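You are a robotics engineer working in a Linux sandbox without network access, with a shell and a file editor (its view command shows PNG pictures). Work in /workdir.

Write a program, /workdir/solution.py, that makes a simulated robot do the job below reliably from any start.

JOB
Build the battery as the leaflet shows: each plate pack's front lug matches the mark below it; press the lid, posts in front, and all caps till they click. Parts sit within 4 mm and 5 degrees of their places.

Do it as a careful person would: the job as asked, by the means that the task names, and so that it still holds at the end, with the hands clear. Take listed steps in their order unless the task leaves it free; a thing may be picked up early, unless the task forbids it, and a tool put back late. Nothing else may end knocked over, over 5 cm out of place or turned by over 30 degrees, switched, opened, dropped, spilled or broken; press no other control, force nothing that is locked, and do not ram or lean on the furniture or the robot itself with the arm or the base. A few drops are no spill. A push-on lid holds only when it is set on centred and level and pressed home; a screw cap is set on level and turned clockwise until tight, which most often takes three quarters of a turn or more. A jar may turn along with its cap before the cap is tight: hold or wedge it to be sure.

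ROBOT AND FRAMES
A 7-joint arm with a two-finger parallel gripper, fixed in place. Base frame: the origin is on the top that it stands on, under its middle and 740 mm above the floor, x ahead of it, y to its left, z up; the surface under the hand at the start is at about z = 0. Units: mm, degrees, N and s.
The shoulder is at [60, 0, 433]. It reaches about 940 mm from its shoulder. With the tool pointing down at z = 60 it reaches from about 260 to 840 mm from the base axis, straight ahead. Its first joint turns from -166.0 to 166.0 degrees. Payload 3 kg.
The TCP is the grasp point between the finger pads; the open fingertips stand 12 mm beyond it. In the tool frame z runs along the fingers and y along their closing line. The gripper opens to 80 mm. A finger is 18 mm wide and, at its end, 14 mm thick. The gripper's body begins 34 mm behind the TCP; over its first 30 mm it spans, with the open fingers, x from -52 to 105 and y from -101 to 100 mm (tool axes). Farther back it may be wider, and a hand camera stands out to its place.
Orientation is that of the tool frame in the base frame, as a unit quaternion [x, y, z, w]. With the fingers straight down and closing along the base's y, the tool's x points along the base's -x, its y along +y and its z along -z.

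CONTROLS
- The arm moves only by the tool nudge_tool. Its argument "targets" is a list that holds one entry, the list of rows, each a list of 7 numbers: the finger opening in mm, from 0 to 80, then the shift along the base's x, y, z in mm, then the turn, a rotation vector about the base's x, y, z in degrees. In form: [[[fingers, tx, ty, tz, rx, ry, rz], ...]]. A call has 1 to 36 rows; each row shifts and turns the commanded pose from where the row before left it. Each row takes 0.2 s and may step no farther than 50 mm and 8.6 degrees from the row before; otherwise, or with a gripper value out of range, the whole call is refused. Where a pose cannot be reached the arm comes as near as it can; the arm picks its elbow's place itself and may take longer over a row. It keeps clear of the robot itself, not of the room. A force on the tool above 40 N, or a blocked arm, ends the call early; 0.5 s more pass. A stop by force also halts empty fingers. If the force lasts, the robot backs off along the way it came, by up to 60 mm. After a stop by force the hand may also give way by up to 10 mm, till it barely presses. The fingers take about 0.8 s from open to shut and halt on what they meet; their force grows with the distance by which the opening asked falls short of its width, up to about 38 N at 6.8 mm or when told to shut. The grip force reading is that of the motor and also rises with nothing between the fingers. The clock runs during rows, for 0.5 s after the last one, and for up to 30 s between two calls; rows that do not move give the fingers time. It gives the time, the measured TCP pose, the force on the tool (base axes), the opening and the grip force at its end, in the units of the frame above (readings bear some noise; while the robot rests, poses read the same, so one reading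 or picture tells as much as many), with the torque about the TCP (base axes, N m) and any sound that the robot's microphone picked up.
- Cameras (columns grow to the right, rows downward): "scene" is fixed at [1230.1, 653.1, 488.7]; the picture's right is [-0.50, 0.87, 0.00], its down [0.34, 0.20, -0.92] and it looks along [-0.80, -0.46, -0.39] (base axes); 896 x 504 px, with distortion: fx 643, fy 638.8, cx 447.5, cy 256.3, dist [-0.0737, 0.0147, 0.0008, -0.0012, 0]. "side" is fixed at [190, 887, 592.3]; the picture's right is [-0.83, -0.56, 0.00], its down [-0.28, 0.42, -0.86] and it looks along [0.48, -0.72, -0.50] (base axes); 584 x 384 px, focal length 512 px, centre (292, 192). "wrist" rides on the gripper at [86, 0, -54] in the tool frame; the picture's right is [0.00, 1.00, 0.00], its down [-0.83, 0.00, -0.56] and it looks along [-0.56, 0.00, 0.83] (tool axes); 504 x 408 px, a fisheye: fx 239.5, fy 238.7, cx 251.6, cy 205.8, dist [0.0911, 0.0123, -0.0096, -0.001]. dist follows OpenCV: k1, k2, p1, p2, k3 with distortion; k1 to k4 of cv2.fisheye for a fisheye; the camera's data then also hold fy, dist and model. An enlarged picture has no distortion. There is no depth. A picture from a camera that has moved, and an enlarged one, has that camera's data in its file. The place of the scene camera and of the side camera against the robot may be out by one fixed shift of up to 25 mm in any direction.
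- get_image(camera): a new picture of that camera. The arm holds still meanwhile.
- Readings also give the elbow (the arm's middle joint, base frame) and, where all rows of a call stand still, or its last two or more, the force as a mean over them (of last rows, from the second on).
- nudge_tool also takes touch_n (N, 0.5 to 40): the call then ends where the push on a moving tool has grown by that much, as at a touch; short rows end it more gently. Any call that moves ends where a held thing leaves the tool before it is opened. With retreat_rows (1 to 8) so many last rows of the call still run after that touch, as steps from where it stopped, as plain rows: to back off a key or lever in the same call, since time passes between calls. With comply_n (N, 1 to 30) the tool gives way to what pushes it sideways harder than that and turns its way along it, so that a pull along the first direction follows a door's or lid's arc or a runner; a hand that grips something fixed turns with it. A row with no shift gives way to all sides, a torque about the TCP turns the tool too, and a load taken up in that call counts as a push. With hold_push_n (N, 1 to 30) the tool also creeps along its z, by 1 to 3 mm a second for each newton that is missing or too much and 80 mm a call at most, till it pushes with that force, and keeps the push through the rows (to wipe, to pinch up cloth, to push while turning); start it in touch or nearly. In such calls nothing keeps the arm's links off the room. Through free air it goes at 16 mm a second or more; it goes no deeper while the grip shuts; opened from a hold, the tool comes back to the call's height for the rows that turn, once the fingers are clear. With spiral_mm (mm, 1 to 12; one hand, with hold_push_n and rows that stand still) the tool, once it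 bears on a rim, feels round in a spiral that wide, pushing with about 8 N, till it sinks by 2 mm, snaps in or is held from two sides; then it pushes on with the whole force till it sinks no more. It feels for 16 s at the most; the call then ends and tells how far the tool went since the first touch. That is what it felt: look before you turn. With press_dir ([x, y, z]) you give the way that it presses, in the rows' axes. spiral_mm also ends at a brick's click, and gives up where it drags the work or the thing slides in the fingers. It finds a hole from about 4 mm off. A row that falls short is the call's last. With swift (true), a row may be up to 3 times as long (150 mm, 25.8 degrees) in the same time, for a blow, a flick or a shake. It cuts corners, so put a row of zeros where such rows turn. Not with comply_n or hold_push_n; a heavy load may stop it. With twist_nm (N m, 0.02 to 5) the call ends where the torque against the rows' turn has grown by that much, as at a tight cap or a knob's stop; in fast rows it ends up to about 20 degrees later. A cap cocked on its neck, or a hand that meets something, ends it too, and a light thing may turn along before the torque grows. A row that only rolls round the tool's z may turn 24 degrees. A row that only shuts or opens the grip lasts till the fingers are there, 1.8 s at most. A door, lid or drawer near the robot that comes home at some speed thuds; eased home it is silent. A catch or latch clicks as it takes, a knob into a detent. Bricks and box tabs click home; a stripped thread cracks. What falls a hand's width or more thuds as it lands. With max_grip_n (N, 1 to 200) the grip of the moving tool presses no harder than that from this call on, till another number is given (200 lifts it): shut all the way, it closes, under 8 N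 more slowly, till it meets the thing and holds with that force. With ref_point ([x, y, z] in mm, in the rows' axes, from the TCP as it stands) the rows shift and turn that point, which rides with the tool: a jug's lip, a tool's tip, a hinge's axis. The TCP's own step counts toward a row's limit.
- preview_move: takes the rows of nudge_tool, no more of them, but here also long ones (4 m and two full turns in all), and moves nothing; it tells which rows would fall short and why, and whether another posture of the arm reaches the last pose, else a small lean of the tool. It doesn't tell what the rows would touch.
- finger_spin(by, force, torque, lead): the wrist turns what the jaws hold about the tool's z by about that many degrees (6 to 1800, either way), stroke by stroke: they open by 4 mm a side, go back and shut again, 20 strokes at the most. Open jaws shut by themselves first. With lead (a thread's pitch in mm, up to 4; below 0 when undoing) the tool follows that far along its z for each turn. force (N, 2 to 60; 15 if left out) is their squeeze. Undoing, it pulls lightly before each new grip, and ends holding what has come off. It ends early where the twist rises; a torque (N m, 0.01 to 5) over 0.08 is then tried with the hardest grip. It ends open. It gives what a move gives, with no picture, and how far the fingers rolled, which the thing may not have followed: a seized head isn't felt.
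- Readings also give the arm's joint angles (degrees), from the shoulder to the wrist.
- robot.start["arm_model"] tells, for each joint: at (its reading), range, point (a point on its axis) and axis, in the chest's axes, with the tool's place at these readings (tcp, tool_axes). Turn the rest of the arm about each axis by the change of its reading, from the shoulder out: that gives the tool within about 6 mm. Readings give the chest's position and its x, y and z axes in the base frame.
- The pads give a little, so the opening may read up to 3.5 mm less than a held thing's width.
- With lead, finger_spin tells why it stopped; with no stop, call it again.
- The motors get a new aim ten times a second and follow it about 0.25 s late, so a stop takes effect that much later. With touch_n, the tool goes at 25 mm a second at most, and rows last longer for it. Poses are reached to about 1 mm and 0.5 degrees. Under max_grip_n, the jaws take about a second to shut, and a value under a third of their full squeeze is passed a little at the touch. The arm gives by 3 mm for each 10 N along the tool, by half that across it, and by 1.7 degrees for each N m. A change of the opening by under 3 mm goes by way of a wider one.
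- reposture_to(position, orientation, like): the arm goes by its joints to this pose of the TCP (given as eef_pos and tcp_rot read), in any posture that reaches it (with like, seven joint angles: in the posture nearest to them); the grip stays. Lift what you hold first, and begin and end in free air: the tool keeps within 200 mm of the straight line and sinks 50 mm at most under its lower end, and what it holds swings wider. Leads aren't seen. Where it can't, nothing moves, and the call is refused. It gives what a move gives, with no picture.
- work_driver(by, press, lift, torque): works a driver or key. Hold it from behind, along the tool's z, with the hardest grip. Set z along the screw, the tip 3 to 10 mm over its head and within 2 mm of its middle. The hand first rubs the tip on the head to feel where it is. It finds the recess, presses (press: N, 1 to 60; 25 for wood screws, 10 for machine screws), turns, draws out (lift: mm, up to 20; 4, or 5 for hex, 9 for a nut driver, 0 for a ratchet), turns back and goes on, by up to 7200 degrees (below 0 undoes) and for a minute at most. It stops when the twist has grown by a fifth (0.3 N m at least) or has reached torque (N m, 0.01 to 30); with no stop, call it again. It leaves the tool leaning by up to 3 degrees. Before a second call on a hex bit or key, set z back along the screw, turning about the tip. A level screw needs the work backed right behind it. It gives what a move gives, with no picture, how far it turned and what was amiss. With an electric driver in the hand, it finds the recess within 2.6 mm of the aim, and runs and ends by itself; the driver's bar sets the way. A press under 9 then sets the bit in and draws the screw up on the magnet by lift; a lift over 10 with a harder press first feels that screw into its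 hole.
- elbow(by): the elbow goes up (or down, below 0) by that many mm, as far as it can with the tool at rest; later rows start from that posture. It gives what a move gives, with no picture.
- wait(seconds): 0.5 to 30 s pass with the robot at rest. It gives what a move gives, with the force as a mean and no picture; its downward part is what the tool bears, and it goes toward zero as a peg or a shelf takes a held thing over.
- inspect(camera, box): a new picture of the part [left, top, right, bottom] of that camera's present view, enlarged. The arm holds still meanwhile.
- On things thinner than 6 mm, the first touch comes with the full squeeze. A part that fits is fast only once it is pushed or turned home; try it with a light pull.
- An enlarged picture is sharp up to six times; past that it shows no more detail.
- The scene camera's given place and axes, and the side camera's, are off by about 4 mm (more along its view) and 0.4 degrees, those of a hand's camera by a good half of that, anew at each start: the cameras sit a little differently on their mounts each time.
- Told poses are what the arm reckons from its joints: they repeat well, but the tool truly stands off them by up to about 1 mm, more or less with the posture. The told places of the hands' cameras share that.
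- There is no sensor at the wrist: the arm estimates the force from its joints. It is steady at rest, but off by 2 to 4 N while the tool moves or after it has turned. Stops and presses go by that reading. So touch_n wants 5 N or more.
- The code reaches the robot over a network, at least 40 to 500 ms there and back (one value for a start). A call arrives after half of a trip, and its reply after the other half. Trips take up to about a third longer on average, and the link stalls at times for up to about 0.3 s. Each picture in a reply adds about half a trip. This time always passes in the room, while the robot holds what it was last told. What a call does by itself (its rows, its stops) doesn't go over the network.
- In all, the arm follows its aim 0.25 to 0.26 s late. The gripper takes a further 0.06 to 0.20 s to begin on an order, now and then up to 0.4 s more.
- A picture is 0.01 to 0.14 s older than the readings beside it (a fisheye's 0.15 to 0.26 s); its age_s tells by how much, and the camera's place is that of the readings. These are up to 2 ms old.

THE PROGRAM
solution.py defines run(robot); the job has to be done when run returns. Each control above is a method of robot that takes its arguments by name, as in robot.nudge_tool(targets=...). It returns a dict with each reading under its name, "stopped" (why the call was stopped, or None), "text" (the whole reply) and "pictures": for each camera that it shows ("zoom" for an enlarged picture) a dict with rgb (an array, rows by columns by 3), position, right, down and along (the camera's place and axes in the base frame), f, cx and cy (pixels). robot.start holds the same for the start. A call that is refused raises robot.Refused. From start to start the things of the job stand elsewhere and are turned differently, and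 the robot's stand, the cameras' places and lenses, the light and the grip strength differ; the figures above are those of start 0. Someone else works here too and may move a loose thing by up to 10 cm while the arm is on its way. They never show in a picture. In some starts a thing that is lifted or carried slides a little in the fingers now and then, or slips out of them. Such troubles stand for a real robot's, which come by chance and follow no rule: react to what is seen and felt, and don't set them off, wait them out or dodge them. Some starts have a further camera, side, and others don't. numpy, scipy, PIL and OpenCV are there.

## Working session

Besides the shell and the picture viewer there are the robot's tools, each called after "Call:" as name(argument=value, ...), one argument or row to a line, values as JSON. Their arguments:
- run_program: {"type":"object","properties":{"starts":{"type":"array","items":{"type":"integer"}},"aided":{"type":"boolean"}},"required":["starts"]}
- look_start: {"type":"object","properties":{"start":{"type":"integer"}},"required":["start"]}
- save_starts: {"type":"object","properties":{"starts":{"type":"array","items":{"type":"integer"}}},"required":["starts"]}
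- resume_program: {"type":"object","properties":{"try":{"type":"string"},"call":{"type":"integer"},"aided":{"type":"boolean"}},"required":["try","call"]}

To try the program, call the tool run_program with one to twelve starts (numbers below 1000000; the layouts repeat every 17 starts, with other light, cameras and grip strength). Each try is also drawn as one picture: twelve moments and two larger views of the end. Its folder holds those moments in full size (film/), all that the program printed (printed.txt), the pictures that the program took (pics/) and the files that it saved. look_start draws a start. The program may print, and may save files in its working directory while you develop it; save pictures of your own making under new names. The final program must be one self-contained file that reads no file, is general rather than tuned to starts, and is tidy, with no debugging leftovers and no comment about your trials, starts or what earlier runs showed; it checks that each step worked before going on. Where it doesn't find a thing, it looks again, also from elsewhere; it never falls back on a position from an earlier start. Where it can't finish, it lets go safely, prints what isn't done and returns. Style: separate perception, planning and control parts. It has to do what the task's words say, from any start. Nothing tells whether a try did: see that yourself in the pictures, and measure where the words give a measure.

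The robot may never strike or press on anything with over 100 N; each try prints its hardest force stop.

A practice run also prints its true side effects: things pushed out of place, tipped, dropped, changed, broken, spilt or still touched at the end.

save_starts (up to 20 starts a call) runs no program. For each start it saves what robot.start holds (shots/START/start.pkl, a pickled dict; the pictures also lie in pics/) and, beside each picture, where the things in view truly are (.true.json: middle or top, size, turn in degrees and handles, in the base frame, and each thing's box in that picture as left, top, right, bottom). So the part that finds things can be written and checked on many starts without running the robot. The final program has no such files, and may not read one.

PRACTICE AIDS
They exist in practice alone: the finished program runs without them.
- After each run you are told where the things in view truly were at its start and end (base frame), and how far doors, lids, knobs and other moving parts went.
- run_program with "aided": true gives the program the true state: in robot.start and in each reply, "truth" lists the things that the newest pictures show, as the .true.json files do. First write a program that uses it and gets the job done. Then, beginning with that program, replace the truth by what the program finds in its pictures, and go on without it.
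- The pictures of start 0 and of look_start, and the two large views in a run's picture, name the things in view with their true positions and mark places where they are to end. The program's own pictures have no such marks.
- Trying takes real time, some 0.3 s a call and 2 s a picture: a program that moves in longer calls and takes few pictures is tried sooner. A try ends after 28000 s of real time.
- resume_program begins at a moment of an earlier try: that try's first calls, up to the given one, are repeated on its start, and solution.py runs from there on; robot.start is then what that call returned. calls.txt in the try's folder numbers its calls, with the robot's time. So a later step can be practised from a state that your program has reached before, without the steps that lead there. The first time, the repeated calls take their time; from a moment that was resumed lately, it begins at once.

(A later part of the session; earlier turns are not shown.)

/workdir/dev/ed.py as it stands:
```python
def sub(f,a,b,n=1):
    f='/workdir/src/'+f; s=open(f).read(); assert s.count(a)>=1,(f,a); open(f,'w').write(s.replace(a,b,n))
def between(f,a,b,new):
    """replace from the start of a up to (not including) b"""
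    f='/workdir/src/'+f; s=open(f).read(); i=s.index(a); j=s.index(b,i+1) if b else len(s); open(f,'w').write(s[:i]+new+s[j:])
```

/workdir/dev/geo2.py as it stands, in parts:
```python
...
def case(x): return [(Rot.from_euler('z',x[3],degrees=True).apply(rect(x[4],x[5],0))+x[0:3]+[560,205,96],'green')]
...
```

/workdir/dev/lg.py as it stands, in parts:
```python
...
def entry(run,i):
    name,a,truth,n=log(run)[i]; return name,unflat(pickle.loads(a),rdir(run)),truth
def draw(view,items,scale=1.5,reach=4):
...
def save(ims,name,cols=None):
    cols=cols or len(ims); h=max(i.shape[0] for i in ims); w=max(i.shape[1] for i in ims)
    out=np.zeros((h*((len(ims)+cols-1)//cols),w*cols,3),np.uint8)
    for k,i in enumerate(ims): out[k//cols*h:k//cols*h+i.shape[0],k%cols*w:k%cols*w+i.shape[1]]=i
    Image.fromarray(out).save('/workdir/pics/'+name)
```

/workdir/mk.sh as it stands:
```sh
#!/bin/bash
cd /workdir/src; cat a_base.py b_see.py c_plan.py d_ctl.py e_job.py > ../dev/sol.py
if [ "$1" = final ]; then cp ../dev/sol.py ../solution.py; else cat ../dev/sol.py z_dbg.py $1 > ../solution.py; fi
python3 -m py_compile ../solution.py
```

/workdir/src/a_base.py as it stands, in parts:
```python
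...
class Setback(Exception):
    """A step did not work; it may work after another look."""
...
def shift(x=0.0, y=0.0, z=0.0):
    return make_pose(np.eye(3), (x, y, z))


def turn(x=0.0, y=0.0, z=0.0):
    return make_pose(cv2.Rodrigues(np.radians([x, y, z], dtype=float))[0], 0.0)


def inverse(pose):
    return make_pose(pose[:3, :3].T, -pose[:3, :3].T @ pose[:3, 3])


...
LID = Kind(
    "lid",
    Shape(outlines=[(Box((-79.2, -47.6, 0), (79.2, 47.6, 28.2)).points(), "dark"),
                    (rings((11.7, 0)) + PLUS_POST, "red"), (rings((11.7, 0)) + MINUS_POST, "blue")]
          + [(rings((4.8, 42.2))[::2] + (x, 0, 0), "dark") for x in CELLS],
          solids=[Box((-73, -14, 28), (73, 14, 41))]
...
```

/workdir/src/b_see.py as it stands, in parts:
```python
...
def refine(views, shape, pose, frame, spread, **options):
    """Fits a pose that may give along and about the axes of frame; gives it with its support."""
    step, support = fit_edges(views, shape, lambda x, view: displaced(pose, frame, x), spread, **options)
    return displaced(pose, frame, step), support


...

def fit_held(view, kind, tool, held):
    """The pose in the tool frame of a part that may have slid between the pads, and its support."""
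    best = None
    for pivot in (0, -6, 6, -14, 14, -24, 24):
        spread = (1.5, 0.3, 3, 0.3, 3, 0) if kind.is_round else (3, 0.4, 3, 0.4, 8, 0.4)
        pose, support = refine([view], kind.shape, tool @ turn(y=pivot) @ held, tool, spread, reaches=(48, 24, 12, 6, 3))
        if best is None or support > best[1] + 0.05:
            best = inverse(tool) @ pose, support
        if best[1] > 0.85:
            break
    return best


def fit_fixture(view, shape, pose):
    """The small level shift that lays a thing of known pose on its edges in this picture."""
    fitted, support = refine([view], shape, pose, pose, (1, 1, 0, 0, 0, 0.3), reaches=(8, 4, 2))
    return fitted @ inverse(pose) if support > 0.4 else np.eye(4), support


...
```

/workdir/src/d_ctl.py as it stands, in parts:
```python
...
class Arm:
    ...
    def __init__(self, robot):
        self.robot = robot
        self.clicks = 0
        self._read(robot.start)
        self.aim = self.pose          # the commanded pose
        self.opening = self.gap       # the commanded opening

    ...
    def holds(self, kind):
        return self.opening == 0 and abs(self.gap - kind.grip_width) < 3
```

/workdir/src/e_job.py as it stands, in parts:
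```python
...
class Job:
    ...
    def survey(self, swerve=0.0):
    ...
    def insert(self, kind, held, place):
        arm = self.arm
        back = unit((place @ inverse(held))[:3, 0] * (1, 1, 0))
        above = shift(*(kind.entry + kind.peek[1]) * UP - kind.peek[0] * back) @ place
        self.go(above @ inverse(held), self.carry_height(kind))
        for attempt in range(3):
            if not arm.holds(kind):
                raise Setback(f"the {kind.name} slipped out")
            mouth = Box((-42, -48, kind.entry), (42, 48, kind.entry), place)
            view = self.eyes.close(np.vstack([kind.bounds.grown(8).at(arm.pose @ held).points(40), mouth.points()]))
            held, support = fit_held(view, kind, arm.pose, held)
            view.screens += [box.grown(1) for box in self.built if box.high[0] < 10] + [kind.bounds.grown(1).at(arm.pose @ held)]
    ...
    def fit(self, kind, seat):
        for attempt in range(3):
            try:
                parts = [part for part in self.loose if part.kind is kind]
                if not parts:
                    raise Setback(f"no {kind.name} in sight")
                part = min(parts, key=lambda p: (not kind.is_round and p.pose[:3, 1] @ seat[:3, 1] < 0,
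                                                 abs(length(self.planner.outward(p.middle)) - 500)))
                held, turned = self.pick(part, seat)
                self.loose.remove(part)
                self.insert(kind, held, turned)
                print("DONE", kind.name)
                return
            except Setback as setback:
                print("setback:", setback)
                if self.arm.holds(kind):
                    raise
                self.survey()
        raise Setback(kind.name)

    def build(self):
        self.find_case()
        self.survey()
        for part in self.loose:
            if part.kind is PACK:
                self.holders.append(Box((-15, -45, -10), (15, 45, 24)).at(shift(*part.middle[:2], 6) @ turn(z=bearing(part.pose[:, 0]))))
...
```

```bash
cd /workdir/dev; grep -A30 CRASH ../runs/010_start15/printed.txt | grep -E 'line|Err|Refus' | cut -c1-300 | tail -5; cat > t3.py <<'E'
from lg import *
ims=[]
for r,i in (((10,0),38),((10,0),42),((10,2),45),((10,0),34),((10,11),43),((10,11),49)):
    n,a,t=entry(r,i); h,s=fit_held(*a); n,b,t=entry(r,i+1); ims+=[draw(a[0],[(a[1].shape,a[2]@h)],1.2)]
save(ims,'v1.png',3)
E
python3 t3.py; sed -n '/#83 /,/#88 /p' ../runs/010_start2/printed.txt | cut -c1-330;  sed -n '/fit_fixture\[35\]/,/DONE/p;/fit_fixture\[39\]/,/DONE/p' ../runs/010_start0/printed.txt | sed -E 's/ q\[[^]]*\] e\[[^]]*\]//; s/ nudge//' | cut -c1-170
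```

```text
  File "solution.py", line 1039, in f
Refused: 80.1 is not a number from 0 to 80
  #83 t156.4 nudge n4 [385.7, 105.1, 120.5] F[0.3, -1.9, -1.2] g58.0/0.2 q[19, 16, 0, 162, 8, 0, 11] e[221, 58, 711]   
  #84 t158.6 nudge n6 [384.9, 105.5, 104.2] F[-0.5, 0.8, 0.8] g58.0/0.0 q[18, 20, 1, 161, 8, -2, 11] e[239, 63, 699]   
  #85 t160.4 nudge n1 [385.0, 105.5, 104.4] F[-0.5, 0.9, 0.6] g46.0/22.5 q[18, 20, 1, 161, 8, -2, 11] e[239, 63, 699] held [-0.1  0.4 47.4] tilt 0  
  #86 t163.0 nudge n5 [385.2, 104.9, 136.2] F[-0.3, 1.7, -2.7] g0.0/17.4 q[22, 13, -2, 163, 7, 3, 12] e[200, 55, 722]  stopped in row 5: the held thing left the tool; the commanded pose is now the measured one 
setback: the arm was stopped on its way
  #87 t166.9 nudge n15 [738.9, 125.1, 300.0] F[-1.4, 2.4, 0.8] g80.0/0.1 q[16, 43, -8, 72, 5, 80, -2] e[328, 65, 607]   
  #89 t170.1 nudge n8 [693.7, 273.6, 300.0] F[1.1, 1.5, 0.6] g80.0/0.0 q[25, 42, -3, 71, 2, 80, -1] e[310, 115, 609]   
  #91 t173.3 nudge n8 [560.6, 334.9, 300.3] F[2.5, 1.2, -0.6] g80.0/0.1 q[35, 25, -1, 100, 0, 68, 0] e[234, 119, 682]   
  #93 t176.8 nudge n10 [330.5, 314.8, 300.0] F[3.0, 3.3, -1.2] g80.0/0.0 q[42, -3, 7, 141, 0, 57, 0] e[101, 51, 753]   
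  #95 t180.0 nudge n8 [359.0, 149.7, 299.8] F[0.3, 1.9, 0.8] g80.0/0.0 q[29, -16, -2, 155, -1, 55, 0] e[52, -9, 759]   
  #97 t183.4 nudge n9 [560.0, 145.3, 300.2] F[0.3, 1.5, 0.8] g80.0/0.0 q[23, 13, -7, 119, 1, 62, -1] e[203, 49, 722]   
spot_parts[22] @98 (0.5s) 14 parts
      plate pack mid [336.  105.3  56.1] yaw -0.4 tilt 2.0 | ERR [ 1.   0.3 -0.9] true yaw 0.0 tilt 0
      plate pack mid [285.2 104.5  56.1] yaw 0.2 tilt 0.9 | ERR [ 0.2 -0.5 -0.9] true yaw 0.0 tilt 0
      plate pack mid [523.5 204.8  65.5] yaw -180.0 tilt 0.2 | ERR [ 0.5 -0.2  2.5] true yaw 180.0 tilt 0
      plate pack mid [383.6 106.6  58.4] yaw 0.1 tilt 1.0 | ERR [-0.4  0.6  1.4] true yaw 0.0 tilt 0
      plate pack mid [620.9 204.2  65.3] yaw -179.8 tilt 0.2 | ERR [-0.1 -0.8  2.3] true yaw 180.0 tilt 0
      plate pack mid [572.2 205.2  65.8] yaw -179.8 tilt 0.9 | ERR [0.2 0.2 2.8] true yaw 180.0 tilt 0
      lid mid [745.8 338.3  21.9] yaw -91.7 tilt 0.2 | ERR [-0.2 -1.7 -0.1] true yaw -92.0 tilt 0
      plus post cap mid [540.3 376.4  11.6] yaw 0.0 tilt 0.0 | ERR [ 0.3 -0.6  1.6] true yaw -26.0 tilt 0
      vent cap mid [335.8 259.2  22.2] yaw 0.0 tilt 0.0 | ERR [ 0.8 -0.8  1.2] true yaw 180.0 tilt 0
      vent cap mid [336.2 220.1  16.3] yaw 0.0 tilt 0.0 | ERR [ 1.2  0.1 -4.7] true yaw 180.0 tilt 0
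      vent cap mid [295.5 219.5  21.6] yaw 0.0 tilt 0.0 | ERR [ 0.5 -0.5  0.6] true yaw 180.0 tilt 0
      vent cap mid [295.6 259.3  21.8] yaw 0.0 tilt 0.0 | ERR [ 0.6 -0.7  0.8] true yaw 180.0 tilt 0
      vent cap mid [255.5 259.3  22. ] yaw 0.0 tilt 0.0 | ERR [ 0.5 -0.7  1. ] true yaw 180.0 tilt 0
      vent cap mid [255.4 219.2  22.2] yaw 0.0 tilt 0.0 | ERR [ 0.4 -0.8  1.2] true yaw 180.0 tilt 0
  #100 t188.5 nudge n9 [383.5, 106.1, 215.6] F[-1.4, 0.5, 0.7] g69.9/0.0 q[23, -6, -5, 167, -1, 19, 19] e[104, 10, 756]   
fit_resting[23] @101 (0.0s) views 1 support 0.90 plate pack mid [383.9 106.2  57.7] yaw 0.1 tilt 0.0 | ERR [-0.1  0.2  0.7] true yaw 0.0 tilt 0
  #102 t190.9 nudge n4 [384.0, 106.5, 136.8] F[-0.8, 0.2, 0.3] g69.9/0.0 q[24, 12, -2, 164, 12, 3, 9] e[199, 58, 723]   
fit_resting[24] @103 (0.1s) views 2 support 0.87 plate pack mid [383.9 106.3  57.1] yaw -0.0 tilt 0.0 | ERR [-0.1  0.3  0.1] true yaw 0.0 tilt 0
  #104 t193.4 nudge n4 [383.5, 106.5, 120.7] F[-1.2, 1.2, 0.4] g58.0/0.1 q[21, 16, 0, 163, 13, 0, 8] e[219, 63, 711]   
  #105 t195.5 nudge n6 [383.8, 106.8, 104.7] F[0.7, 0.4, 0.5] g58.0/0.1 q[19, 20, 1, 161, 13, -2, 8] e[238, 66, 698]   
  #106 t197.6 nudge n1 [383.7, 106.4, 104.7] F[0.9, -0.7, 0.6] g46.0/21.7 q[19, 20, 2, 161, 13, -2, 8] e[238, 66, 698] held [-0.3  0.5 47.7] tilt 0  
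  #107 t199.5 nudge n5 [383.6, 106.7, 136.5] F[2.5, -0.2, -3.9] g46.0/21.7 q[24, 12, -2, 164, 12, 3, 9] e[198, 59, 723] held [-0.4  0.3 48.5] tilt 0  
  #108 t202.8 nudge n12 [597.3, 205.6, 225.3] F[0.1, -0.5, -4.6] g46.0/22.1 q[30, 22, -9, 122, 6, 36, 16] e[235, 87, 694] held [-0.7  0.3 48.3] tilt 0  
fit_held[25] @109 (0.0s) support 0.92 slide [-0.13 -0.    0.09  0.27 -0.09  0.02] plate pack mid [597.7 205.4 177.7] yaw -0.0 tilt 0.3 | ERR [-0.3 -0.6 -0.3] true yaw 0.0 tilt 0
fit_fixture[26] @109 (0.0s) support 1.00 moved [-0.36 -0.26 -0.03]
  #110 t204.8 nudge n2 [597.2, 205.5, 225.4] F[0.1, -0.3, -4.7] g46.0/22.5 q[30, 22, -9, 122, 6, 36, 16] e[235, 87, 694] held [ 0.2  0.4 47.4] tilt 0  
  #111 t206.8 nudge n5 [596.2, 205.0, 197.7] F[0.8, 0.9, -4.4] g46.0/22.5 q[30, 25, -9, 122, 7, 32, 16] e[247, 94, 683] held [-0.8  0.  47.7] tilt 0  
  #112 t214.1 nudge n31 [596.8, 204.9, 110.5] F[1.5, -1.7, -1.2] g46.0/21.9 q[27, 37, -6, 119, 9, 24, 14] e[290, 112, 635] held [-0.2  0.  47.5] tilt 0 stopped in row 31: TOUCH 
short 0.3592442933525035
  #113 t215.6 nudge n3 [596.8, 204.9, 110.5] F[1.1, -1.6, -1.6] g46.0/21.9 q[28, 37, -6, 119, 9, 24, 14] e[290, 112, 635] held [-0.2  0.  47.5] tilt 0  
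  #114 t217.2 nudge n1 [597.0, 204.9, 110.6] F[1.5, -1.7, 1.6] g58.0/0.1 q[27, 37, -5, 118, 9, 24, 14] e[292, 111, 635]   
  #115 t218.8 nudge n3 [595.7, 205.2, 135.6] F[0.4, -1.0, -3.1] g58.0/0.0 q[28, 33, -6, 120, 9, 26, 14] e[279, 105, 650]   
DONE plate pack
  #117 t223.0 nudge n11 [373.9, 118.1, 215.2] F[0.5, -1.5, -1.2] g69.9/0.1 q[29, -7, -9, 167, -2, 19, 22] e[102, 8, 756]   
fit_resting[27] @118 (0.0s) views 1 support 0.98 plate pack mid [334.9 105.1  57.4] yaw -0.1 tilt 0.0 | ERR [-0.1  0.1  0.4] true yaw 0.0 tilt 0
  #119 t225.5 nudge n4 [335.0, 105.6, 136.8] F[0.1, -1.2, -1.0] g69.9/0.1 q[23, 10, 2, 171, 16, -1, 9] e[183, 56, 729]   
fit_resting[28] @120 (0.1s) views 2 support 0.90 plate pack mid [335.2 105.2  56.6] yaw 0.0 tilt 0.0 | ERR [ 0.2  0.2 -0.4] true yaw 0.0 tilt 0
  #121 t227.9 nudge n4 [335.0, 105.5, 120.4] F[-0.3, -0.1, 2.0] g58.0/0.0 q[19, 15, 5, 170, 16, -5, 9] e[209, 62, 717]   
  #122 t230.0 nudge n6 [335.0, 105.6, 104.6] F[1.9, -1.1, -1.9] g58.0/0.0 q[18, 19, 6, 168, 15, -8, 9] e[231, 67, 702]   
  #123 t232.0 nudge n1 [334.8, 105.6, 104.4] F[1.8, -0.8, -1.9] g46.0/21.9 q[18, 19, 6, 168, 15, -8, 9] e[232, 67, 702] held [-0.2  0.4 47.4] tilt 0  
  #124 t234.0 nudge n5 [335.5, 105.9, 135.2] F[1.3, -1.1, -7.2] g46.0/22.0 q[23, 10, 2, 171, 16, -1, 8] e[186, 58, 729] held [ 0.5  0.1 47.2] tilt 0  
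  #125 t237.1 nudge n11 [548.2, 205.5, 226.7] F[-0.7, -1.4, -4.4] g46.0/21.9 q[35, 16, -12, 131, 6, 32, 18] e[206, 82, 713] held [ 0.2  0.5 47.7] tilt 0  
fit_held[29] @126 (0.1s) support 0.93 slide [ 0.22  0.34 -0.22  0.05  0.14 -0.11] plate pack mid [548.2 205.8 179.1] yaw 0.2 tilt 0.1 | ERR [ 0.2 -0.2  0.1] true yaw 0.0 tilt 0
fit_fixture[30] @126 (0.0s) support 0.98 moved [ 0.08  0.07 -0.06]
  #127 t239.2 nudge n2 [548.1, 205.5, 226.7] F[-0.7, -1.5, -4.5] g46.0/22.0 q[35, 16, -12, 131, 6, 32, 18] e[206, 82, 713] held [ 0.1  0.5 47.7] tilt 0  
  #128 t241.2 nudge n5 [548.0, 205.6, 198.1] F[-0.6, -0.7, -3.3] g46.0/21.9 q[34, 20, -11, 131, 7, 28, 17] e[221, 92, 702] held [-0.   0.4 48.1] tilt 0  
  #129 t242.9 nudge n4 [548.1, 204.8, 198.0] F[0.7, -1.8, -3.5] g46.0/21.7 q[34, 20, -11, 131, 7, 28, 17] e[221, 92, 702] held [ 0.1  0.2 48. ] tilt 0  
  #130 t250.2 nudge n31 [548.6, 204.6, 110.3] F[0.9, 0.1, -4.1] g46.0/21.8 q[31, 33, -7, 128, 11, 19, 14] e[271, 116, 652] held [ 0.6  0.4 47.3] tilt 0 stopped in row 31: TOUCH 
short 0.1937915438233233
  #131 t251.8 nudge n3 [548.6, 204.6, 110.3] F[1.0, 0.2, -4.3] g46.0/22.3 q[31, 33, -7, 128, 11, 19, 14] e[271, 116, 652] held [ 0.7  0.4 47.3] tilt 0  
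  #132 t253.1 nudge n1 [548.7, 204.7, 110.4] F[1.0, 0.5, -1.8] g58.0/0.1 q[31, 33, -7, 128, 11, 19, 14] e[271, 116, 652]   
  #133 t254.6 nudge n3 [548.2, 204.1, 135.0] F[1.4, 0.2, -2.4] g58.0/0.1 q[32, 29, -8, 129, 10, 21, 14] e[257, 110, 669]   
DONE plate pack
  #135 t258.7 nudge n10 [364.9, 139.7, 215.1] F[0.1, 0.8, -3.2] g69.9/0.1 q[32, -3, -9, 159, 8, 37, 15] e[119, 21, 752]   
fit_resting[31] @136 (0.0s) views 1 support 0.86 plate pack mid [284.8 104.2  54.9] yaw 0.0 tilt 0.0 | ERR [-0.2 -0.8 -2.1] true yaw 0.0 tilt 0
  #137 t261.3 nudge n5 [286.1, 104.2, 135.9] F[-0.9, 1.8, -3.3] g69.9/0.1 q[33, 6, -5, 171, 25, 16, 2] e[162, 57, 737]   
fit_resting[32] @138 (0.1s) views 2 support 0.92 plate pack mid [284.9 105.   57.3] yaw -0.1 tilt 0.0 | ERR [-0.1  0.   0.3] true yaw 0.0 tilt 0
  #139 t263.8 nudge n4 [286.2, 104.5, 122.5] F[-1.0, 0.8, -2.1] g58.0/0.0 q[31, 10, -2, 169, 30, 13, -1] e[178, 69, 729]   
  #140 t265.9 nudge n6 [286.4, 105.0, 106.3] F[0.3, -1.9, -0.4] g58.0/0.0 q[30, 15, 0, 167, 38, 11, -7] e[199, 83, 715]   
  #141 t267.7 nudge n1 [286.2, 104.9, 106.2] F[0.9, -1.2, -1.0] g46.0/21.6 q[30, 15, 0, 167, 38, 11, -7] e[199, 83, 715] held [-10.7   0.2  48. ] tilt 0  
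  #142 t269.7 nudge n5 [285.8, 105.2, 137.9] F[0.1, -1.2, -6.0] g46.0/22.4 q[35, 5, -7, 171, 25, 17, 2] e[158, 57, 738] held [-11.3  -0.1  48.6] tilt 0  
  #143 t272.6 nudge n10 [500.1, 205.5, 227.2] F[0.7, -2.5, -2.2] g46.0/21.8 q[33, 15, -10, 130, 11, 48, 15] e[201, 77, 717] held [-10.8   0.5  48. ] tilt 0  
fit_held[33] @144 (0.2s) support 0.99 slide [-1.08 -0.1   1.03 -0.01  0.08  0.08] plate pack mid [499.6 205.5 177.1] yaw -0.0 tilt 0.1 | ERR [ 0.6 -0.5 -0.9] true yaw 0.0 tilt 0
fit_fixture[34] @144 (0.0s) support 0.97 moved [ 0.36 -0.28 -0.1 ]
  #145 t274.8 nudge n2 [500.1, 205.4, 228.0] F[0.6, -2.1, -2.8] g46.0/22.9 q[33, 14, -10, 130, 11, 48, 15] e[201, 76, 717] held [-11.    0.6  48.8] tilt 0  
  #146 t276.8 nudge n5 [499.8, 204.7, 200.2] F[0.0, 0.6, -3.5] g46.0/22.0 q[33, 18, -9, 130, 12, 44, 14] e[214, 86, 707] held [-11.1   0.3  47.9] tilt 0  
  #147 t284.1 nudge n31 [499.7, 205.2, 112.0] F[1.1, -1.6, -3.2] g46.0/21.5 q[32, 31, -8, 128, 17, 35, 9] e[262, 116, 662] held [-10.2   0.8  48. ] tilt 0 stopped in row 31: TOUCH 
short -0.6443785972485898
  #148 t285.6 nudge n3 [499.7, 205.3, 112.0] F[1.0, -1.7, -3.2] g46.0/21.6 q[32, 31, -8, 128, 17, 35, 9] e[262, 116, 662] held [-10.2   0.7  48. ] tilt 0  
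  #149 t287.5 nudge n1 [499.7, 205.2, 111.9] F[0.9, -1.4, -0.5] g58.0/0.0 q[32, 31, -8, 128, 17, 35, 9] e[262, 116, 662]   
  #150 t289.0 nudge n3 [499.5, 204.9, 136.8] F[0.5, 0.6, -0.4] g58.0/0.0 q[33, 27, -8, 129, 16, 37, 11] e[249, 109, 676]   
DONE plate pack
  #152 t294.1 nudge n16 [745.7, 338.4, 215.0] F[3.1, 1.4, 0.2] g59.9/0.1 q[23, 54, 4, 66, -4, 59, -59] e[338, 127, 549]   
fit_resting[35] @153 (0.1s) views 1 support 0.85 lid mid [746.2 339.7  21.5] yaw -91.7 tilt 0.0 | ERR [ 0.2 -0.3 -0.5] true yaw -92.0 tilt 0
  #154 t297.0 nudge n6 [745.9, 340.1, 67.8] F[6.0, -0.8, 0.2] g59.9/0.1 q[23, 72, 4, 56, -5, 51, -59] e[355, 136, 449]   
fit_resting[36] @155 (0.1s) views 2 support 0.82 lid mid [746.1 339.5  21.8] yaw -91.7 tilt 0.0 | ERR [ 0.1 -0.5 -0.2] true yaw -92.0 tilt 0
  #156 t299.5 nudge n4 [745.5, 339.7, 59.6] F[4.1, 0.3, 0.4] g47.9/0.0 q[23, 73, 4, 55, -5, 51, -59] e[356, 137, 441]   
  #157 t301.6 nudge n6 [746.0, 339.7, 43.2] F[-1.2, 0.3, 0.0] g47.9/0.0 q[23, 76, 4, 52, -5, 51, -59] e[356, 138, 426]   
  #158 t303.2 nudge n1 [745.9, 339.6, 43.2] F[-1.7, 0.1, 0.1] g27.9/22.2 q[23, 76, 4, 52, -5, 51, -59] e[356, 138, 426] held [-0.5 -0.1 21.2] tilt 0  
  #159 t304.9 nudge n4 [745.8, 339.9, 67.9] F[-0.2, 0.4, -3.1] g27.9/22.3 q[23, 72, 4, 56, -5, 51, -59] e[356, 137, 450] held [-0.2 -0.2 21.9] tilt 0  
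  #160 t309.6 nudge n18 [605.1, 205.4, 170.6] F[-4.7, -0.6, -2.2] g27.9/22.0 q[34, 30, -13, 119, 13, 31, 12] e[261, 113, 664] held [-0.   0.6 21.6] tilt 0  
fit_held[37] @161 (0.1s) support 0.90 slide [-0.11  0.15  0.29  0.05 -0.75  0.1 ] lid mid [605.3 205.5 148.9] yaw 179.9 tilt 0.6 | ERR [ 0.3 -0.5 -0.1] true yaw 180.0 tilt 0
fit_fixture[38] @161 (0.0s) support 0.94 moved [-0.29 -0.3   0.04]
  #162 t312.3 nudge n5 [560.3, 205.0, 171.6] F[-3.8, -0.7, -1.4] g27.9/22.3 q[36, 25, -13, 127, 12, 28, 13] e[240, 109, 683] held [-0.   0.  21.6] tilt 1  
  #163 t314.2 nudge n5 [560.1, 204.4, 142.9] F[-4.5, -1.8, -1.0] g27.9/21.8 q[35, 29, -11, 127, 14, 25, 12] e[254, 116, 668] held [-0.2  0.6 21.9] tilt 1  
  #164 t316.4 nudge n5 [560.5, 205.0, 134.8] F[2.1, 1.5, -0.3] g27.9/21.6 q[34, 30, -11, 126, 14, 23, 12] e[259, 119, 663] held [ 0.4 -0.  21.8] tilt 0 stopped in row 5: TOUCH 
short 1.6445435438523361
  #165 t317.9 nudge n3 [560.8, 205.0, 134.8] F[0.7, 1.4, 3.8] g27.9/21.6 q[34, 30, -10, 126, 14, 23, 12] e[260, 119, 662] held [-0.4 -0.  21.8] tilt 0  
  #166 t319.5 nudge n3 [560.8, 205.0, 134.7] F[1.7, 1.6, 7.6] g27.9/22.0 q[34, 30, -10, 126, 14, 23, 12] e[260, 119, 662] held [ 0.7 -0.  21.7] tilt 0  
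  #167 t321.0 nudge n3 [560.9, 205.1, 134.6] F[-0.1, 0.4, 12.7] g27.9/22.1 q[34, 30, -10, 126, 14, 23, 12] e[260, 119, 662] held [-0.3 -0.1 21.6] tilt 0  
  #168 t322.6 nudge n3 [561.0, 204.9, 134.3] F[-0.6, 0.0, 14.7] g27.9/21.6 q[34, 31, -10, 126, 14, 23, 12] e[260, 119, 662] held [-0.2  0.  21.3] tilt 0  
  #169 t324.1 nudge n3 [560.6, 204.8, 133.3] F[-2.9, -0.9, 18.1] g27.9/21.9 q[34, 31, -10, 126, 14, 23, 12] e[260, 119, 662] held [ 0.4  0.2 21.3] tilt 0  {'heard': 'snap'}
  #170 t325.7 nudge n3 [560.6, 204.7, 133.3] F[4.6, 4.1, -1.3] g27.9/22.6 q[34, 31, -10, 126, 14, 23, 12] e[260, 119, 662] held [ 0.4  0.2 21.3] tilt 0  
  #171 t327.0 nudge n1 [559.8, 205.1, 132.2] F[2.6, 0.9, -0.7] g47.9/0.1 q[34, 31, -10, 126, 14, 24, 12] e[261, 118, 660]   
  #172 t328.6 nudge n3 [560.0, 204.2, 157.8] F[2.1, -1.6, -2.5] g47.9/0.2 q[35, 27, -11, 127, 13, 26, 13] e[247, 111, 675]   
DONE lid
  #174 t334.5 nudge n10 [335.6, 259.8, 214.0] F[4.0, 0.1, -0.3] g39.9/0.1 q[47, -1, -4, 160, 0, 20, 13] e[115, 51, 750]   
fit_resting[39] @175 (0.0s) views 1 support 0.88 vent cap mid [334.5 259.5  24.1] yaw 0.0 tilt 0.0 | ERR [-0.5 -0.5  3.1] true yaw 180.0 tilt 0
  #176 t337.5 nudge n7 [335.0, 259.4, 64.4] F[2.2, 1.0, -0.9] g39.9/0.0 q[44, 31, 0, 152, 3, -4, 10] e[228, 162, 659]   
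fit_resting[40] @177 (0.0s) views 2 support 0.95 vent cap mid [335.4 260.   20.7] yaw 0.0 tilt 0.0 | ERR [ 0.4  0.  -0.3] true yaw 180.0 tilt 0
  #178 t340.0 nudge n4 [335.1, 260.1, 48.7] F[1.3, 0.0, -0.2] g27.9/0.1 q[43, 34, 0, 151, 3, -6, 10] e[237, 172, 646]   
  #179 t342.1 nudge n6 [335.8, 260.3, 33.5] F[1.4, -0.2, 0.8] g27.9/0.0 q[43, 37, 0, 149, 3, -7, 10] e[246, 179, 632]   
  #180 t343.5 nudge n1 [335.8, 260.2, 33.5] F[1.5, -0.1, 0.6] g14.2/22.1 q[43, 37, 0, 149, 3, -7, 10] e[246, 179, 632] held [ 0.8  0.3 12.5] tilt 0  
  #181 t345.2 nudge n4 [335.4, 259.9, 60.8] F[2.1, 1.0, -0.8] g14.2/21.5 q[44, 32, 0, 152, 3, -4, 10] e[230, 166, 656] held [ 0.3  0.3 11.8] tilt 0  
  #182 t349.1 nudge n15 [622.2, 205.2, 184.4] F[1.3, 0.0, -1.5] g14.1/21.6 q[35, 31, -15, 116, 13, 34, 11] e[261, 115, 662] held [ 0.3 -0.1 13.4] tilt 0  
fit_held[41] @183 (0.0s) support 1.00 slide [ 0.74  0.03 -0.31  0.03 -0.31  0.  ] vent cap mid [621.1 205.2 171.9] yaw -30.0 tilt 0.5 | ERR [ 0.1 -0.8  0.9] true yaw 148.0 tilt 0
fit_fixture[42] @183 (0.0s) support 0.96 moved [ 0.29 -0.14 -0.16]
  #184 t351.2 nudge n2 [623.0, 204.7, 183.6] F[0.7, -0.2, -1.9] g14.1/22.3 q[34, 31, -14, 115, 13, 34, 11] e[262, 115, 661] held [ 0.9  0.3 13.6] tilt 0  
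  #185 t352.9 nudge n4 [623.3, 204.5, 162.0] F[-0.3, 1.5, -1.5] g14.1/21.6 q[33, 33, -13, 115, 14, 32, 10] e[272, 118, 651] held [ 0.2  0.5 13. ] tilt 0  
  #186 t355.2 nudge n6 [623.1, 204.9, 149.4] F[0.9, 1.0, -2.0] g14.1/22.3 q[33, 35, -13, 114, 14, 31, 10] e[277, 122, 644] held [ 1.1  0.1 13.4] tilt 0 stopped in row 6: TOUCH {'heard': 'snap'}
short 0.9550628222337423
  #187 t356.8 nudge n3 [623.1, 204.9, 149.4] F[0.0, 0.8, -2.7] g14.1/22.1 q[33, 35, -13, 114, 14, 31, 10] e[277, 122, 644] held [ 1.1  0.1 13.4] tilt 0  
  #188 t358.1 nudge n1 [622.9, 205.0, 150.5] F[0.5, 0.0, 0.3] g27.9/0.1 q[33, 35, -13, 115, 14, 31, 10] e[277, 121, 644]   
  #189 t359.6 nudge n3 [623.1, 204.7, 175.5] F[2.3, -1.6, -1.2] g27.9/0.1 q[34, 32, -14, 115, 13, 33, 11] e[266, 116, 657]   
DONE vent cap
  #191 t365.5 nudge n11 [336.3, 220.5, 216.1] F[2.6, -0.1, 0.5] g40.1/0.0 q[45, -4, -7, 164, -1, 20, 9] e[104, 31, 755]   
fit_resting[43] @192 (0.0s) views 1 support 0.90 vent cap mid [334.6 219.6  24.1] yaw 0.0 tilt 0.0 | ERR [-0.4 -0.4  3.1] true yaw 180.0 tilt 0
  #193 t368.6 nudge n7 [334.8, 219.9, 65.9] F[2.1, 0.4, 0.9] g40.1/0.0 q[37, 30, 2, 156, 9, -7, 0] e[240, 145, 664]   
fit_resting[44] @194 (0.0s) views 2 support 0.96 vent cap mid [335.5 220.1  20.8] yaw 0.0 tilt 0.0 | ERR [ 0.5  0.1 -0.2] true yaw 180.0 tilt 0
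  #195 t370.9 nudge n4 [335.1, 219.9, 50.0] F[2.6, 1.0, 2.1] g27.9/0.1 q[37, 33, 3, 155, 9, -9, 0] e[252, 151, 649]   
  #196 t373.1 nudge n6 [335.6, 220.9, 34.2] F[-1.1, -0.7, 0.1] g27.9/0.1 q[37, 37, 3, 153, 9, -11, 0] e[263, 160, 633]   
  #197 t374.6 nudge n1 [335.6, 220.8, 34.4] F[-1.0, -1.2, 0.0] g14.1/21.9 q[37, 37, 3, 153, 9, -11, 0] e[262, 158, 634] held [ 0.4  0.4 13.4] tilt 0  
  #198 t376.3 nudge n4 [335.0, 220.4, 62.0] F[-0.7, -0.4, -2.2] g14.1/22.3 q[37, 31, 2, 156, 9, -7, 0] e[242, 147, 660] held [ 1.1  0.1 13. ] tilt 0  
  #199 t380.1 nudge n14 [598.0, 205.4, 186.9] F[-1.8, -1.4, -1.2] g14.1/22.0 q[37, 28, -16, 121, 14, 32, 10] e[247, 114, 674] held [ 1.   0.5 12.9] tilt 0  
fit_held[45] @200 (0.2s) support 0.66 slide [ 6.56 -0.63 -5.55  0.1  13.43 -0.  ] vent cap mid [587.8 204.7 179.3] yaw -30.5 tilt 13.5 | ERR [-9.2 -1.3  5.3] true yaw 150.0 tilt 0
fit_fixture[46] @200 (0.0s) support 0.97 moved [ 0.5  -0.02 -0.12]
  #201 t382.5 nudge n3 [605.7, 206.1, 182.2] F[-2.2, -3.5, 0.7] g14.1/21.9 q[41, 28, -18, 128, 13, 12, 13] e[241, 126, 673] held [ 0.8 -0.2 13.4] tilt 13  
  #202 t384.2 nudge n4 [605.7, 205.9, 163.6] F[-4.9, -3.1, 6.2] g14.1/21.8 q[40, 30, -16, 127, 14, 10, 13] e[250, 129, 663] held [ 1.   0.  13.8] tilt 13  
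  #203 t385.7 nudge n6 [605.7, 206.3, 163.7] F[-0.4, -0.1, 1.4] g14.1/22.0 q[40, 30, -16, 127, 14, 10, 13] e[250, 129, 663] held [ 0.8  0.6 12.9] tilt 14 stopped in row 3: TOUCH 
short 17.958879543336735
  #204 t387.5 nudge n4 [604.7, 206.2, 180.8] F[1.8, -0.6, -1.1] g14.1/22.1 q[41, 28, -17, 128, 13, 12, 13] e[242, 125, 673] held [ 0.8  0.7 13. ] tilt 14  
fit_held[47] @205 (0.2s) support 0.83 slide [ -4.09   0.75   0.06  -0.23 -13.28   0.  ] vent cap mid [603.  206.4 170.4] yaw -30.7 tilt 13.5 | ERR [-4.   0.4  2.4] true yaw 149.0 tilt 14
fit_fixture[48] @205 (0.0s) support 0.94 moved [ 0.5   0.26 -0.13]
  #206 t389.9 nudge n3 [601.6, 205.3, 181.4] F[1.4, -0.4, -1.5] g14.1/21.8 q[36, 29, -15, 120, 14, 31, 11] e[252, 115, 670] held [ 0.7  0.6 13.4] tilt 0  
  #207 t391.6 nudge n4 [602.1, 205.0, 159.4] F[1.2, -0.8, 0.5] g14.1/22.3 q[35, 31, -14, 120, 15, 29, 10] e[262, 120, 658] held [ 1.2 -0.1 13.4] tilt 0  
  #208 t393.1 nudge n6 [602.1, 205.2, 159.3] F[0.2, 0.0, 1.2] g14.1/21.7 q[35, 31, -14, 119, 15, 29, 10] e[262, 120, 658] held [ 1.2  0.7 13.3] tilt 0 stopped in row 3: TOUCH 
short 13.540405912467321
  #209 t395.0 nudge n5 [600.8, 204.9, 181.2] F[0.3, 0.9, -0.4] g14.1/22.3 q[36, 28, -14, 120, 14, 31, 10] e[251, 114, 671] held [ 0.9  0.  13.2] tilt 0  
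fit_held[49] @210 (0.2s) support 0.68 slide [ 4.89  0.1  -1.31 -0.02  2.49 -0.  ] vent cap mid [591.5 205.1 172.9] yaw -29.8 tilt 2.4 | ERR [-8.5  0.1  4.9] true yaw 150.0 tilt 0
fit_fixture[50] @210 (0.0s) support 0.99 moved [ 0.49  0.06 -0.11]
  #211 t397.3 nudge n2 [606.4, 205.0, 180.3] F[-1.3, 1.2, 0.4] g14.1/22.3 q[36, 29, -15, 121, 13, 28, 11] e[252, 116, 669] held [ 1.1 -0.  13.3] tilt 3  
  #212 t399.1 nudge n4 [606.8, 204.8, 159.2] F[-1.0, 1.0, 4.3] g14.1/22.2 q[35, 32, -14, 120, 14, 26, 10] e[262, 121, 659] held [ 0.5  0.2 13.2] tilt 3  
  #213 t400.6 nudge n6 [606.7, 204.9, 159.2] F[0.1, 0.6, 1.7] g14.1/21.9 q[35, 32, -14, 120, 14, 26, 10] e[262, 121, 659] held [ 0.3  0.1 13.2] tilt 2 stopped in row 3: TOUCH 
short 14.508779092603277
  #214 t402.5 nudge n5 [606.1, 204.9, 180.6] F[-0.6, 0.0, -2.8] g14.1/22.0 q[36, 29, -15, 121, 13, 28, 11] e[252, 115, 671] held [ 0.8  0.1 13.6] tilt 2  
setback: the vent cap does not go in
Not done: the vent cap does not go in
real 289 cpu 15
                                                                                                                                                                                                                                                                                                                                          
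fit_fixture[35] @141 (0.0s) support 0.98 moved [0.1  0.34 0.03]
  #142 t234.3 n4 [560.1, 204.8, 170.7] F[-0.3, 0.0, -1.6] g28.0/37.9 held [-0.1 -0.2 21.7] tilt 0  
  #143 t236.0 n5 [560.4, 205.0, 143.2] F[-1.6, -1.2, -0.7] g28.0/37.6 held [-0.4  0.  22.2] tilt 0  
  #144 t237.7 n5 [560.3, 204.9, 135.1] F[0.7, 1.2, 0.0] g28.0/38.0 held [-0.3 -0.1 22.1] tilt 0 stopped in row 5: TOUCH 
short 1.776281550477961
  #145 t238.9 n3 [560.6, 205.0, 135.0] F[0.1, 0.3, 4.0] g28.0/38.0 held [-0.6  0.  22. ] tilt 0  
  #146 t240.2 n3 [560.8, 205.1, 135.0] F[-1.1, -0.2, 6.7] g28.0/38.4 held [ 0.2  0.1 22. ] tilt 0  
  #147 t241.4 n3 [560.8, 205.3, 134.8] F[-3.3, -1.2, 12.3] g28.0/37.7 held [ 0.2  0.3 21.8] tilt 0  
  #148 t242.7 n3 [560.9, 205.3, 134.7] F[-2.8, -0.7, 16.1] g28.0/38.2 held [ 0.1  0.3 21.7] tilt 0  
  #149 t244.0 n3 [560.6, 205.1, 133.7] F[-4.8, -1.0, 19.6] g28.0/37.7 held [-0.6  0.1 21.7] tilt 0  {'heard': 'snap'}
  #150 t245.2 n3 [560.6, 205.1, 133.7] F[1.1, 1.1, -0.7] g28.0/37.8 held [-0.6  0.1 21.7] tilt 0  
  #151 t246.5 n1 [560.6, 205.1, 133.6] F[0.7, 1.3, -1.6] g47.6/0.0   
  #152 t247.8 n3 [560.0, 204.8, 158.6] F[1.6, -0.2, -1.7] g47.6/0.0   
DONE lid
fit_fixture[39] @163 (0.0s) support 0.99 moved [ 0.41 -0.05 -0.1 ]
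  #164 t269.5 n2 [622.1, 204.7, 184.1] F[-0.3, -0.1, -1.7] g13.6/38.1 held [ 0.1  0.3 14.1] tilt 0  
  #165 t270.9 n4 [622.2, 205.0, 162.7] F[0.7, -0.4, -1.0] g13.6/38.0 held [ 0.2 -0.  13.7] tilt 0  
  #166 t272.9 n6 [622.1, 205.2, 151.1] F[-0.9, -0.6, 1.7] g13.6/38.0 held [ 0.1 -0.2 13.1] tilt 0 stopped in row 6: TOUCH 
short 2.3325233417953513
  #167 t274.2 n3 [622.3, 205.2, 151.0] F[-1.9, -0.6, 5.6] g13.6/38.0 held [ 0.3 -0.2 14. ] tilt 0  
  #168 t275.4 n3 [622.6, 205.3, 150.8] F[-3.5, -1.0, 9.7] g13.6/37.7 held [ 0.6 -0.3 13.8] tilt 0  
  #169 t276.7 n3 [622.6, 205.1, 149.8] F[-5.6, -1.6, 12.2] g13.6/38.0 held [ 0.6 -0.1 13.8] tilt 0  {'heard': 'snap'}
  #170 t278.0 n3 [622.5, 205.1, 149.9] F[-0.2, 0.5, 1.1] g13.6/38.6 held [ 0.5 -0.1 13.9] tilt 0  
  #171 t279.0 n1 [622.5, 205.1, 149.8] F[-0.3, 0.3, 0.4] g28.0/0.0   
  #172 t280.3 n3 [622.2, 204.9, 174.3] F[-0.5, 0.0, -1.7] g28.0/0.1   
DONE vent cap
```

View /workdir/pics/v1.png

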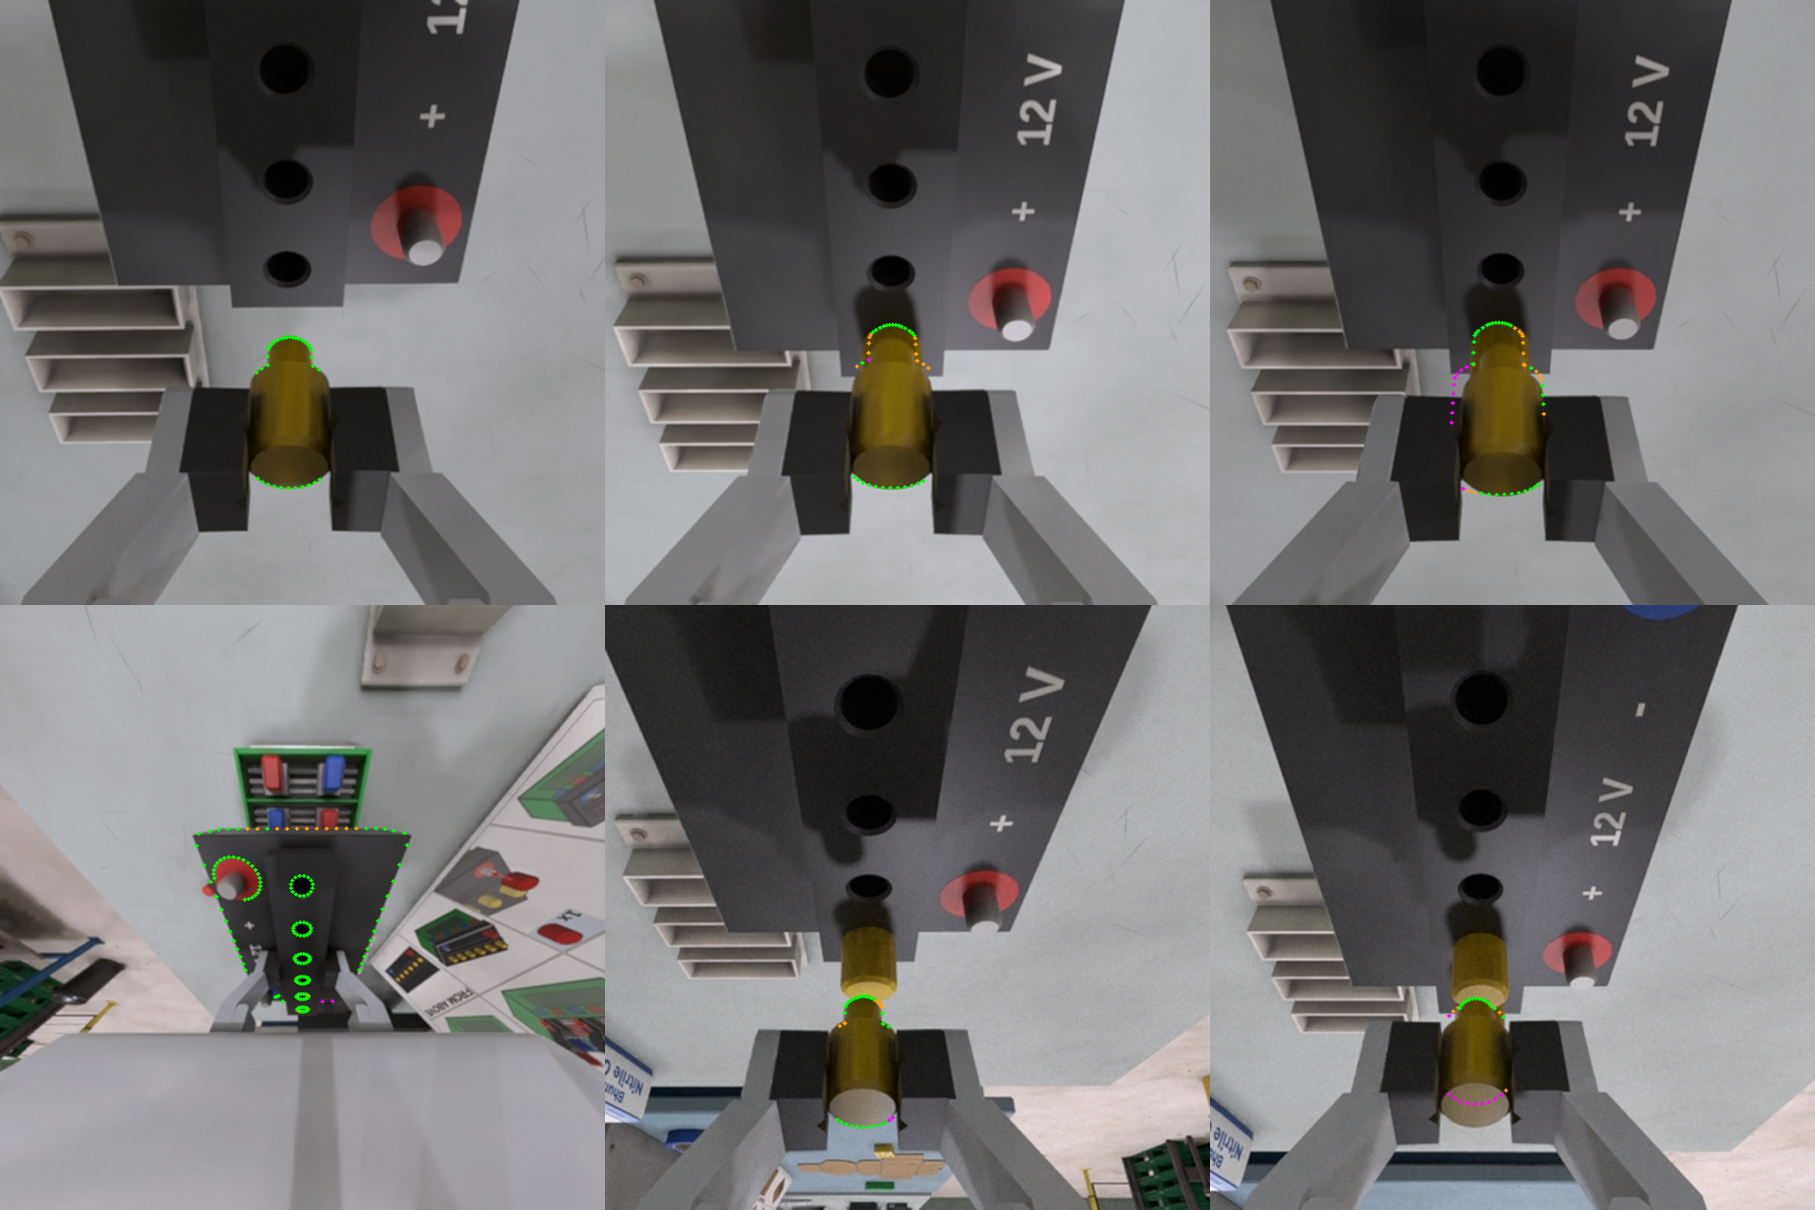

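```bash
cd /workdir/dev; python3 - <<'E'
from ed import *
sub('d_ctl.py','self.opening = self.gap       # the commanded opening','self.opening = 80             # the commanded opening')
sub('e_job.py','- kind.peek[0] * back) @ place','- kind.peek[0] * back + 28 * kind.is_round * self.case[:3, 1]) @ place')
sub('e_job.py','''                if self.arm.holds(kind):
                    raise
                self.survey()
        raise Setback(kind.name)''','''                if self.arm.holds(kind):
                    raise
                if "no way" in str(setback) or "odd" in str(setback):
                    self.loose.remove(part)
                    continue
                if "in sight" in str(setback) and attempt:
                    break
                self.survey()
        if kind is LID:
            raise Setback(kind.name)''')
between('b_see.py','def fit_held(','def fit_fixture(','''def fit_held(view, kind, tool, held):
    """The pose in the tool frame of a part that may have slid between the pads, and its support."""
    spread = (1.5, 0.5, 2, 0.3, 3, 0) if kind.is_round else (3, 0.5, 3, 0.4, 8, 0.4)
    best = held, 0.0
    for pivot, slide in sorted(product((0, -7, 7, -15, 15, -24, 24), (0, 3, 6, -3)), key=length):
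        guess = tool @ shift(z=slide) @ turn(y=pivot) @ held
        pose, support = refine([view], kind.shape, guess, tool, spread, reaches=(12, 6, 3) if kind.is_round else (32, 16, 8, 3))
        if support > best[1] + 0.05:
            best = inverse(tool) @ pose, support
        if best[1] > 0.85:
            break
    return best


''')
E
cd ..; ./mk.sh
```

```text
(no output)
```

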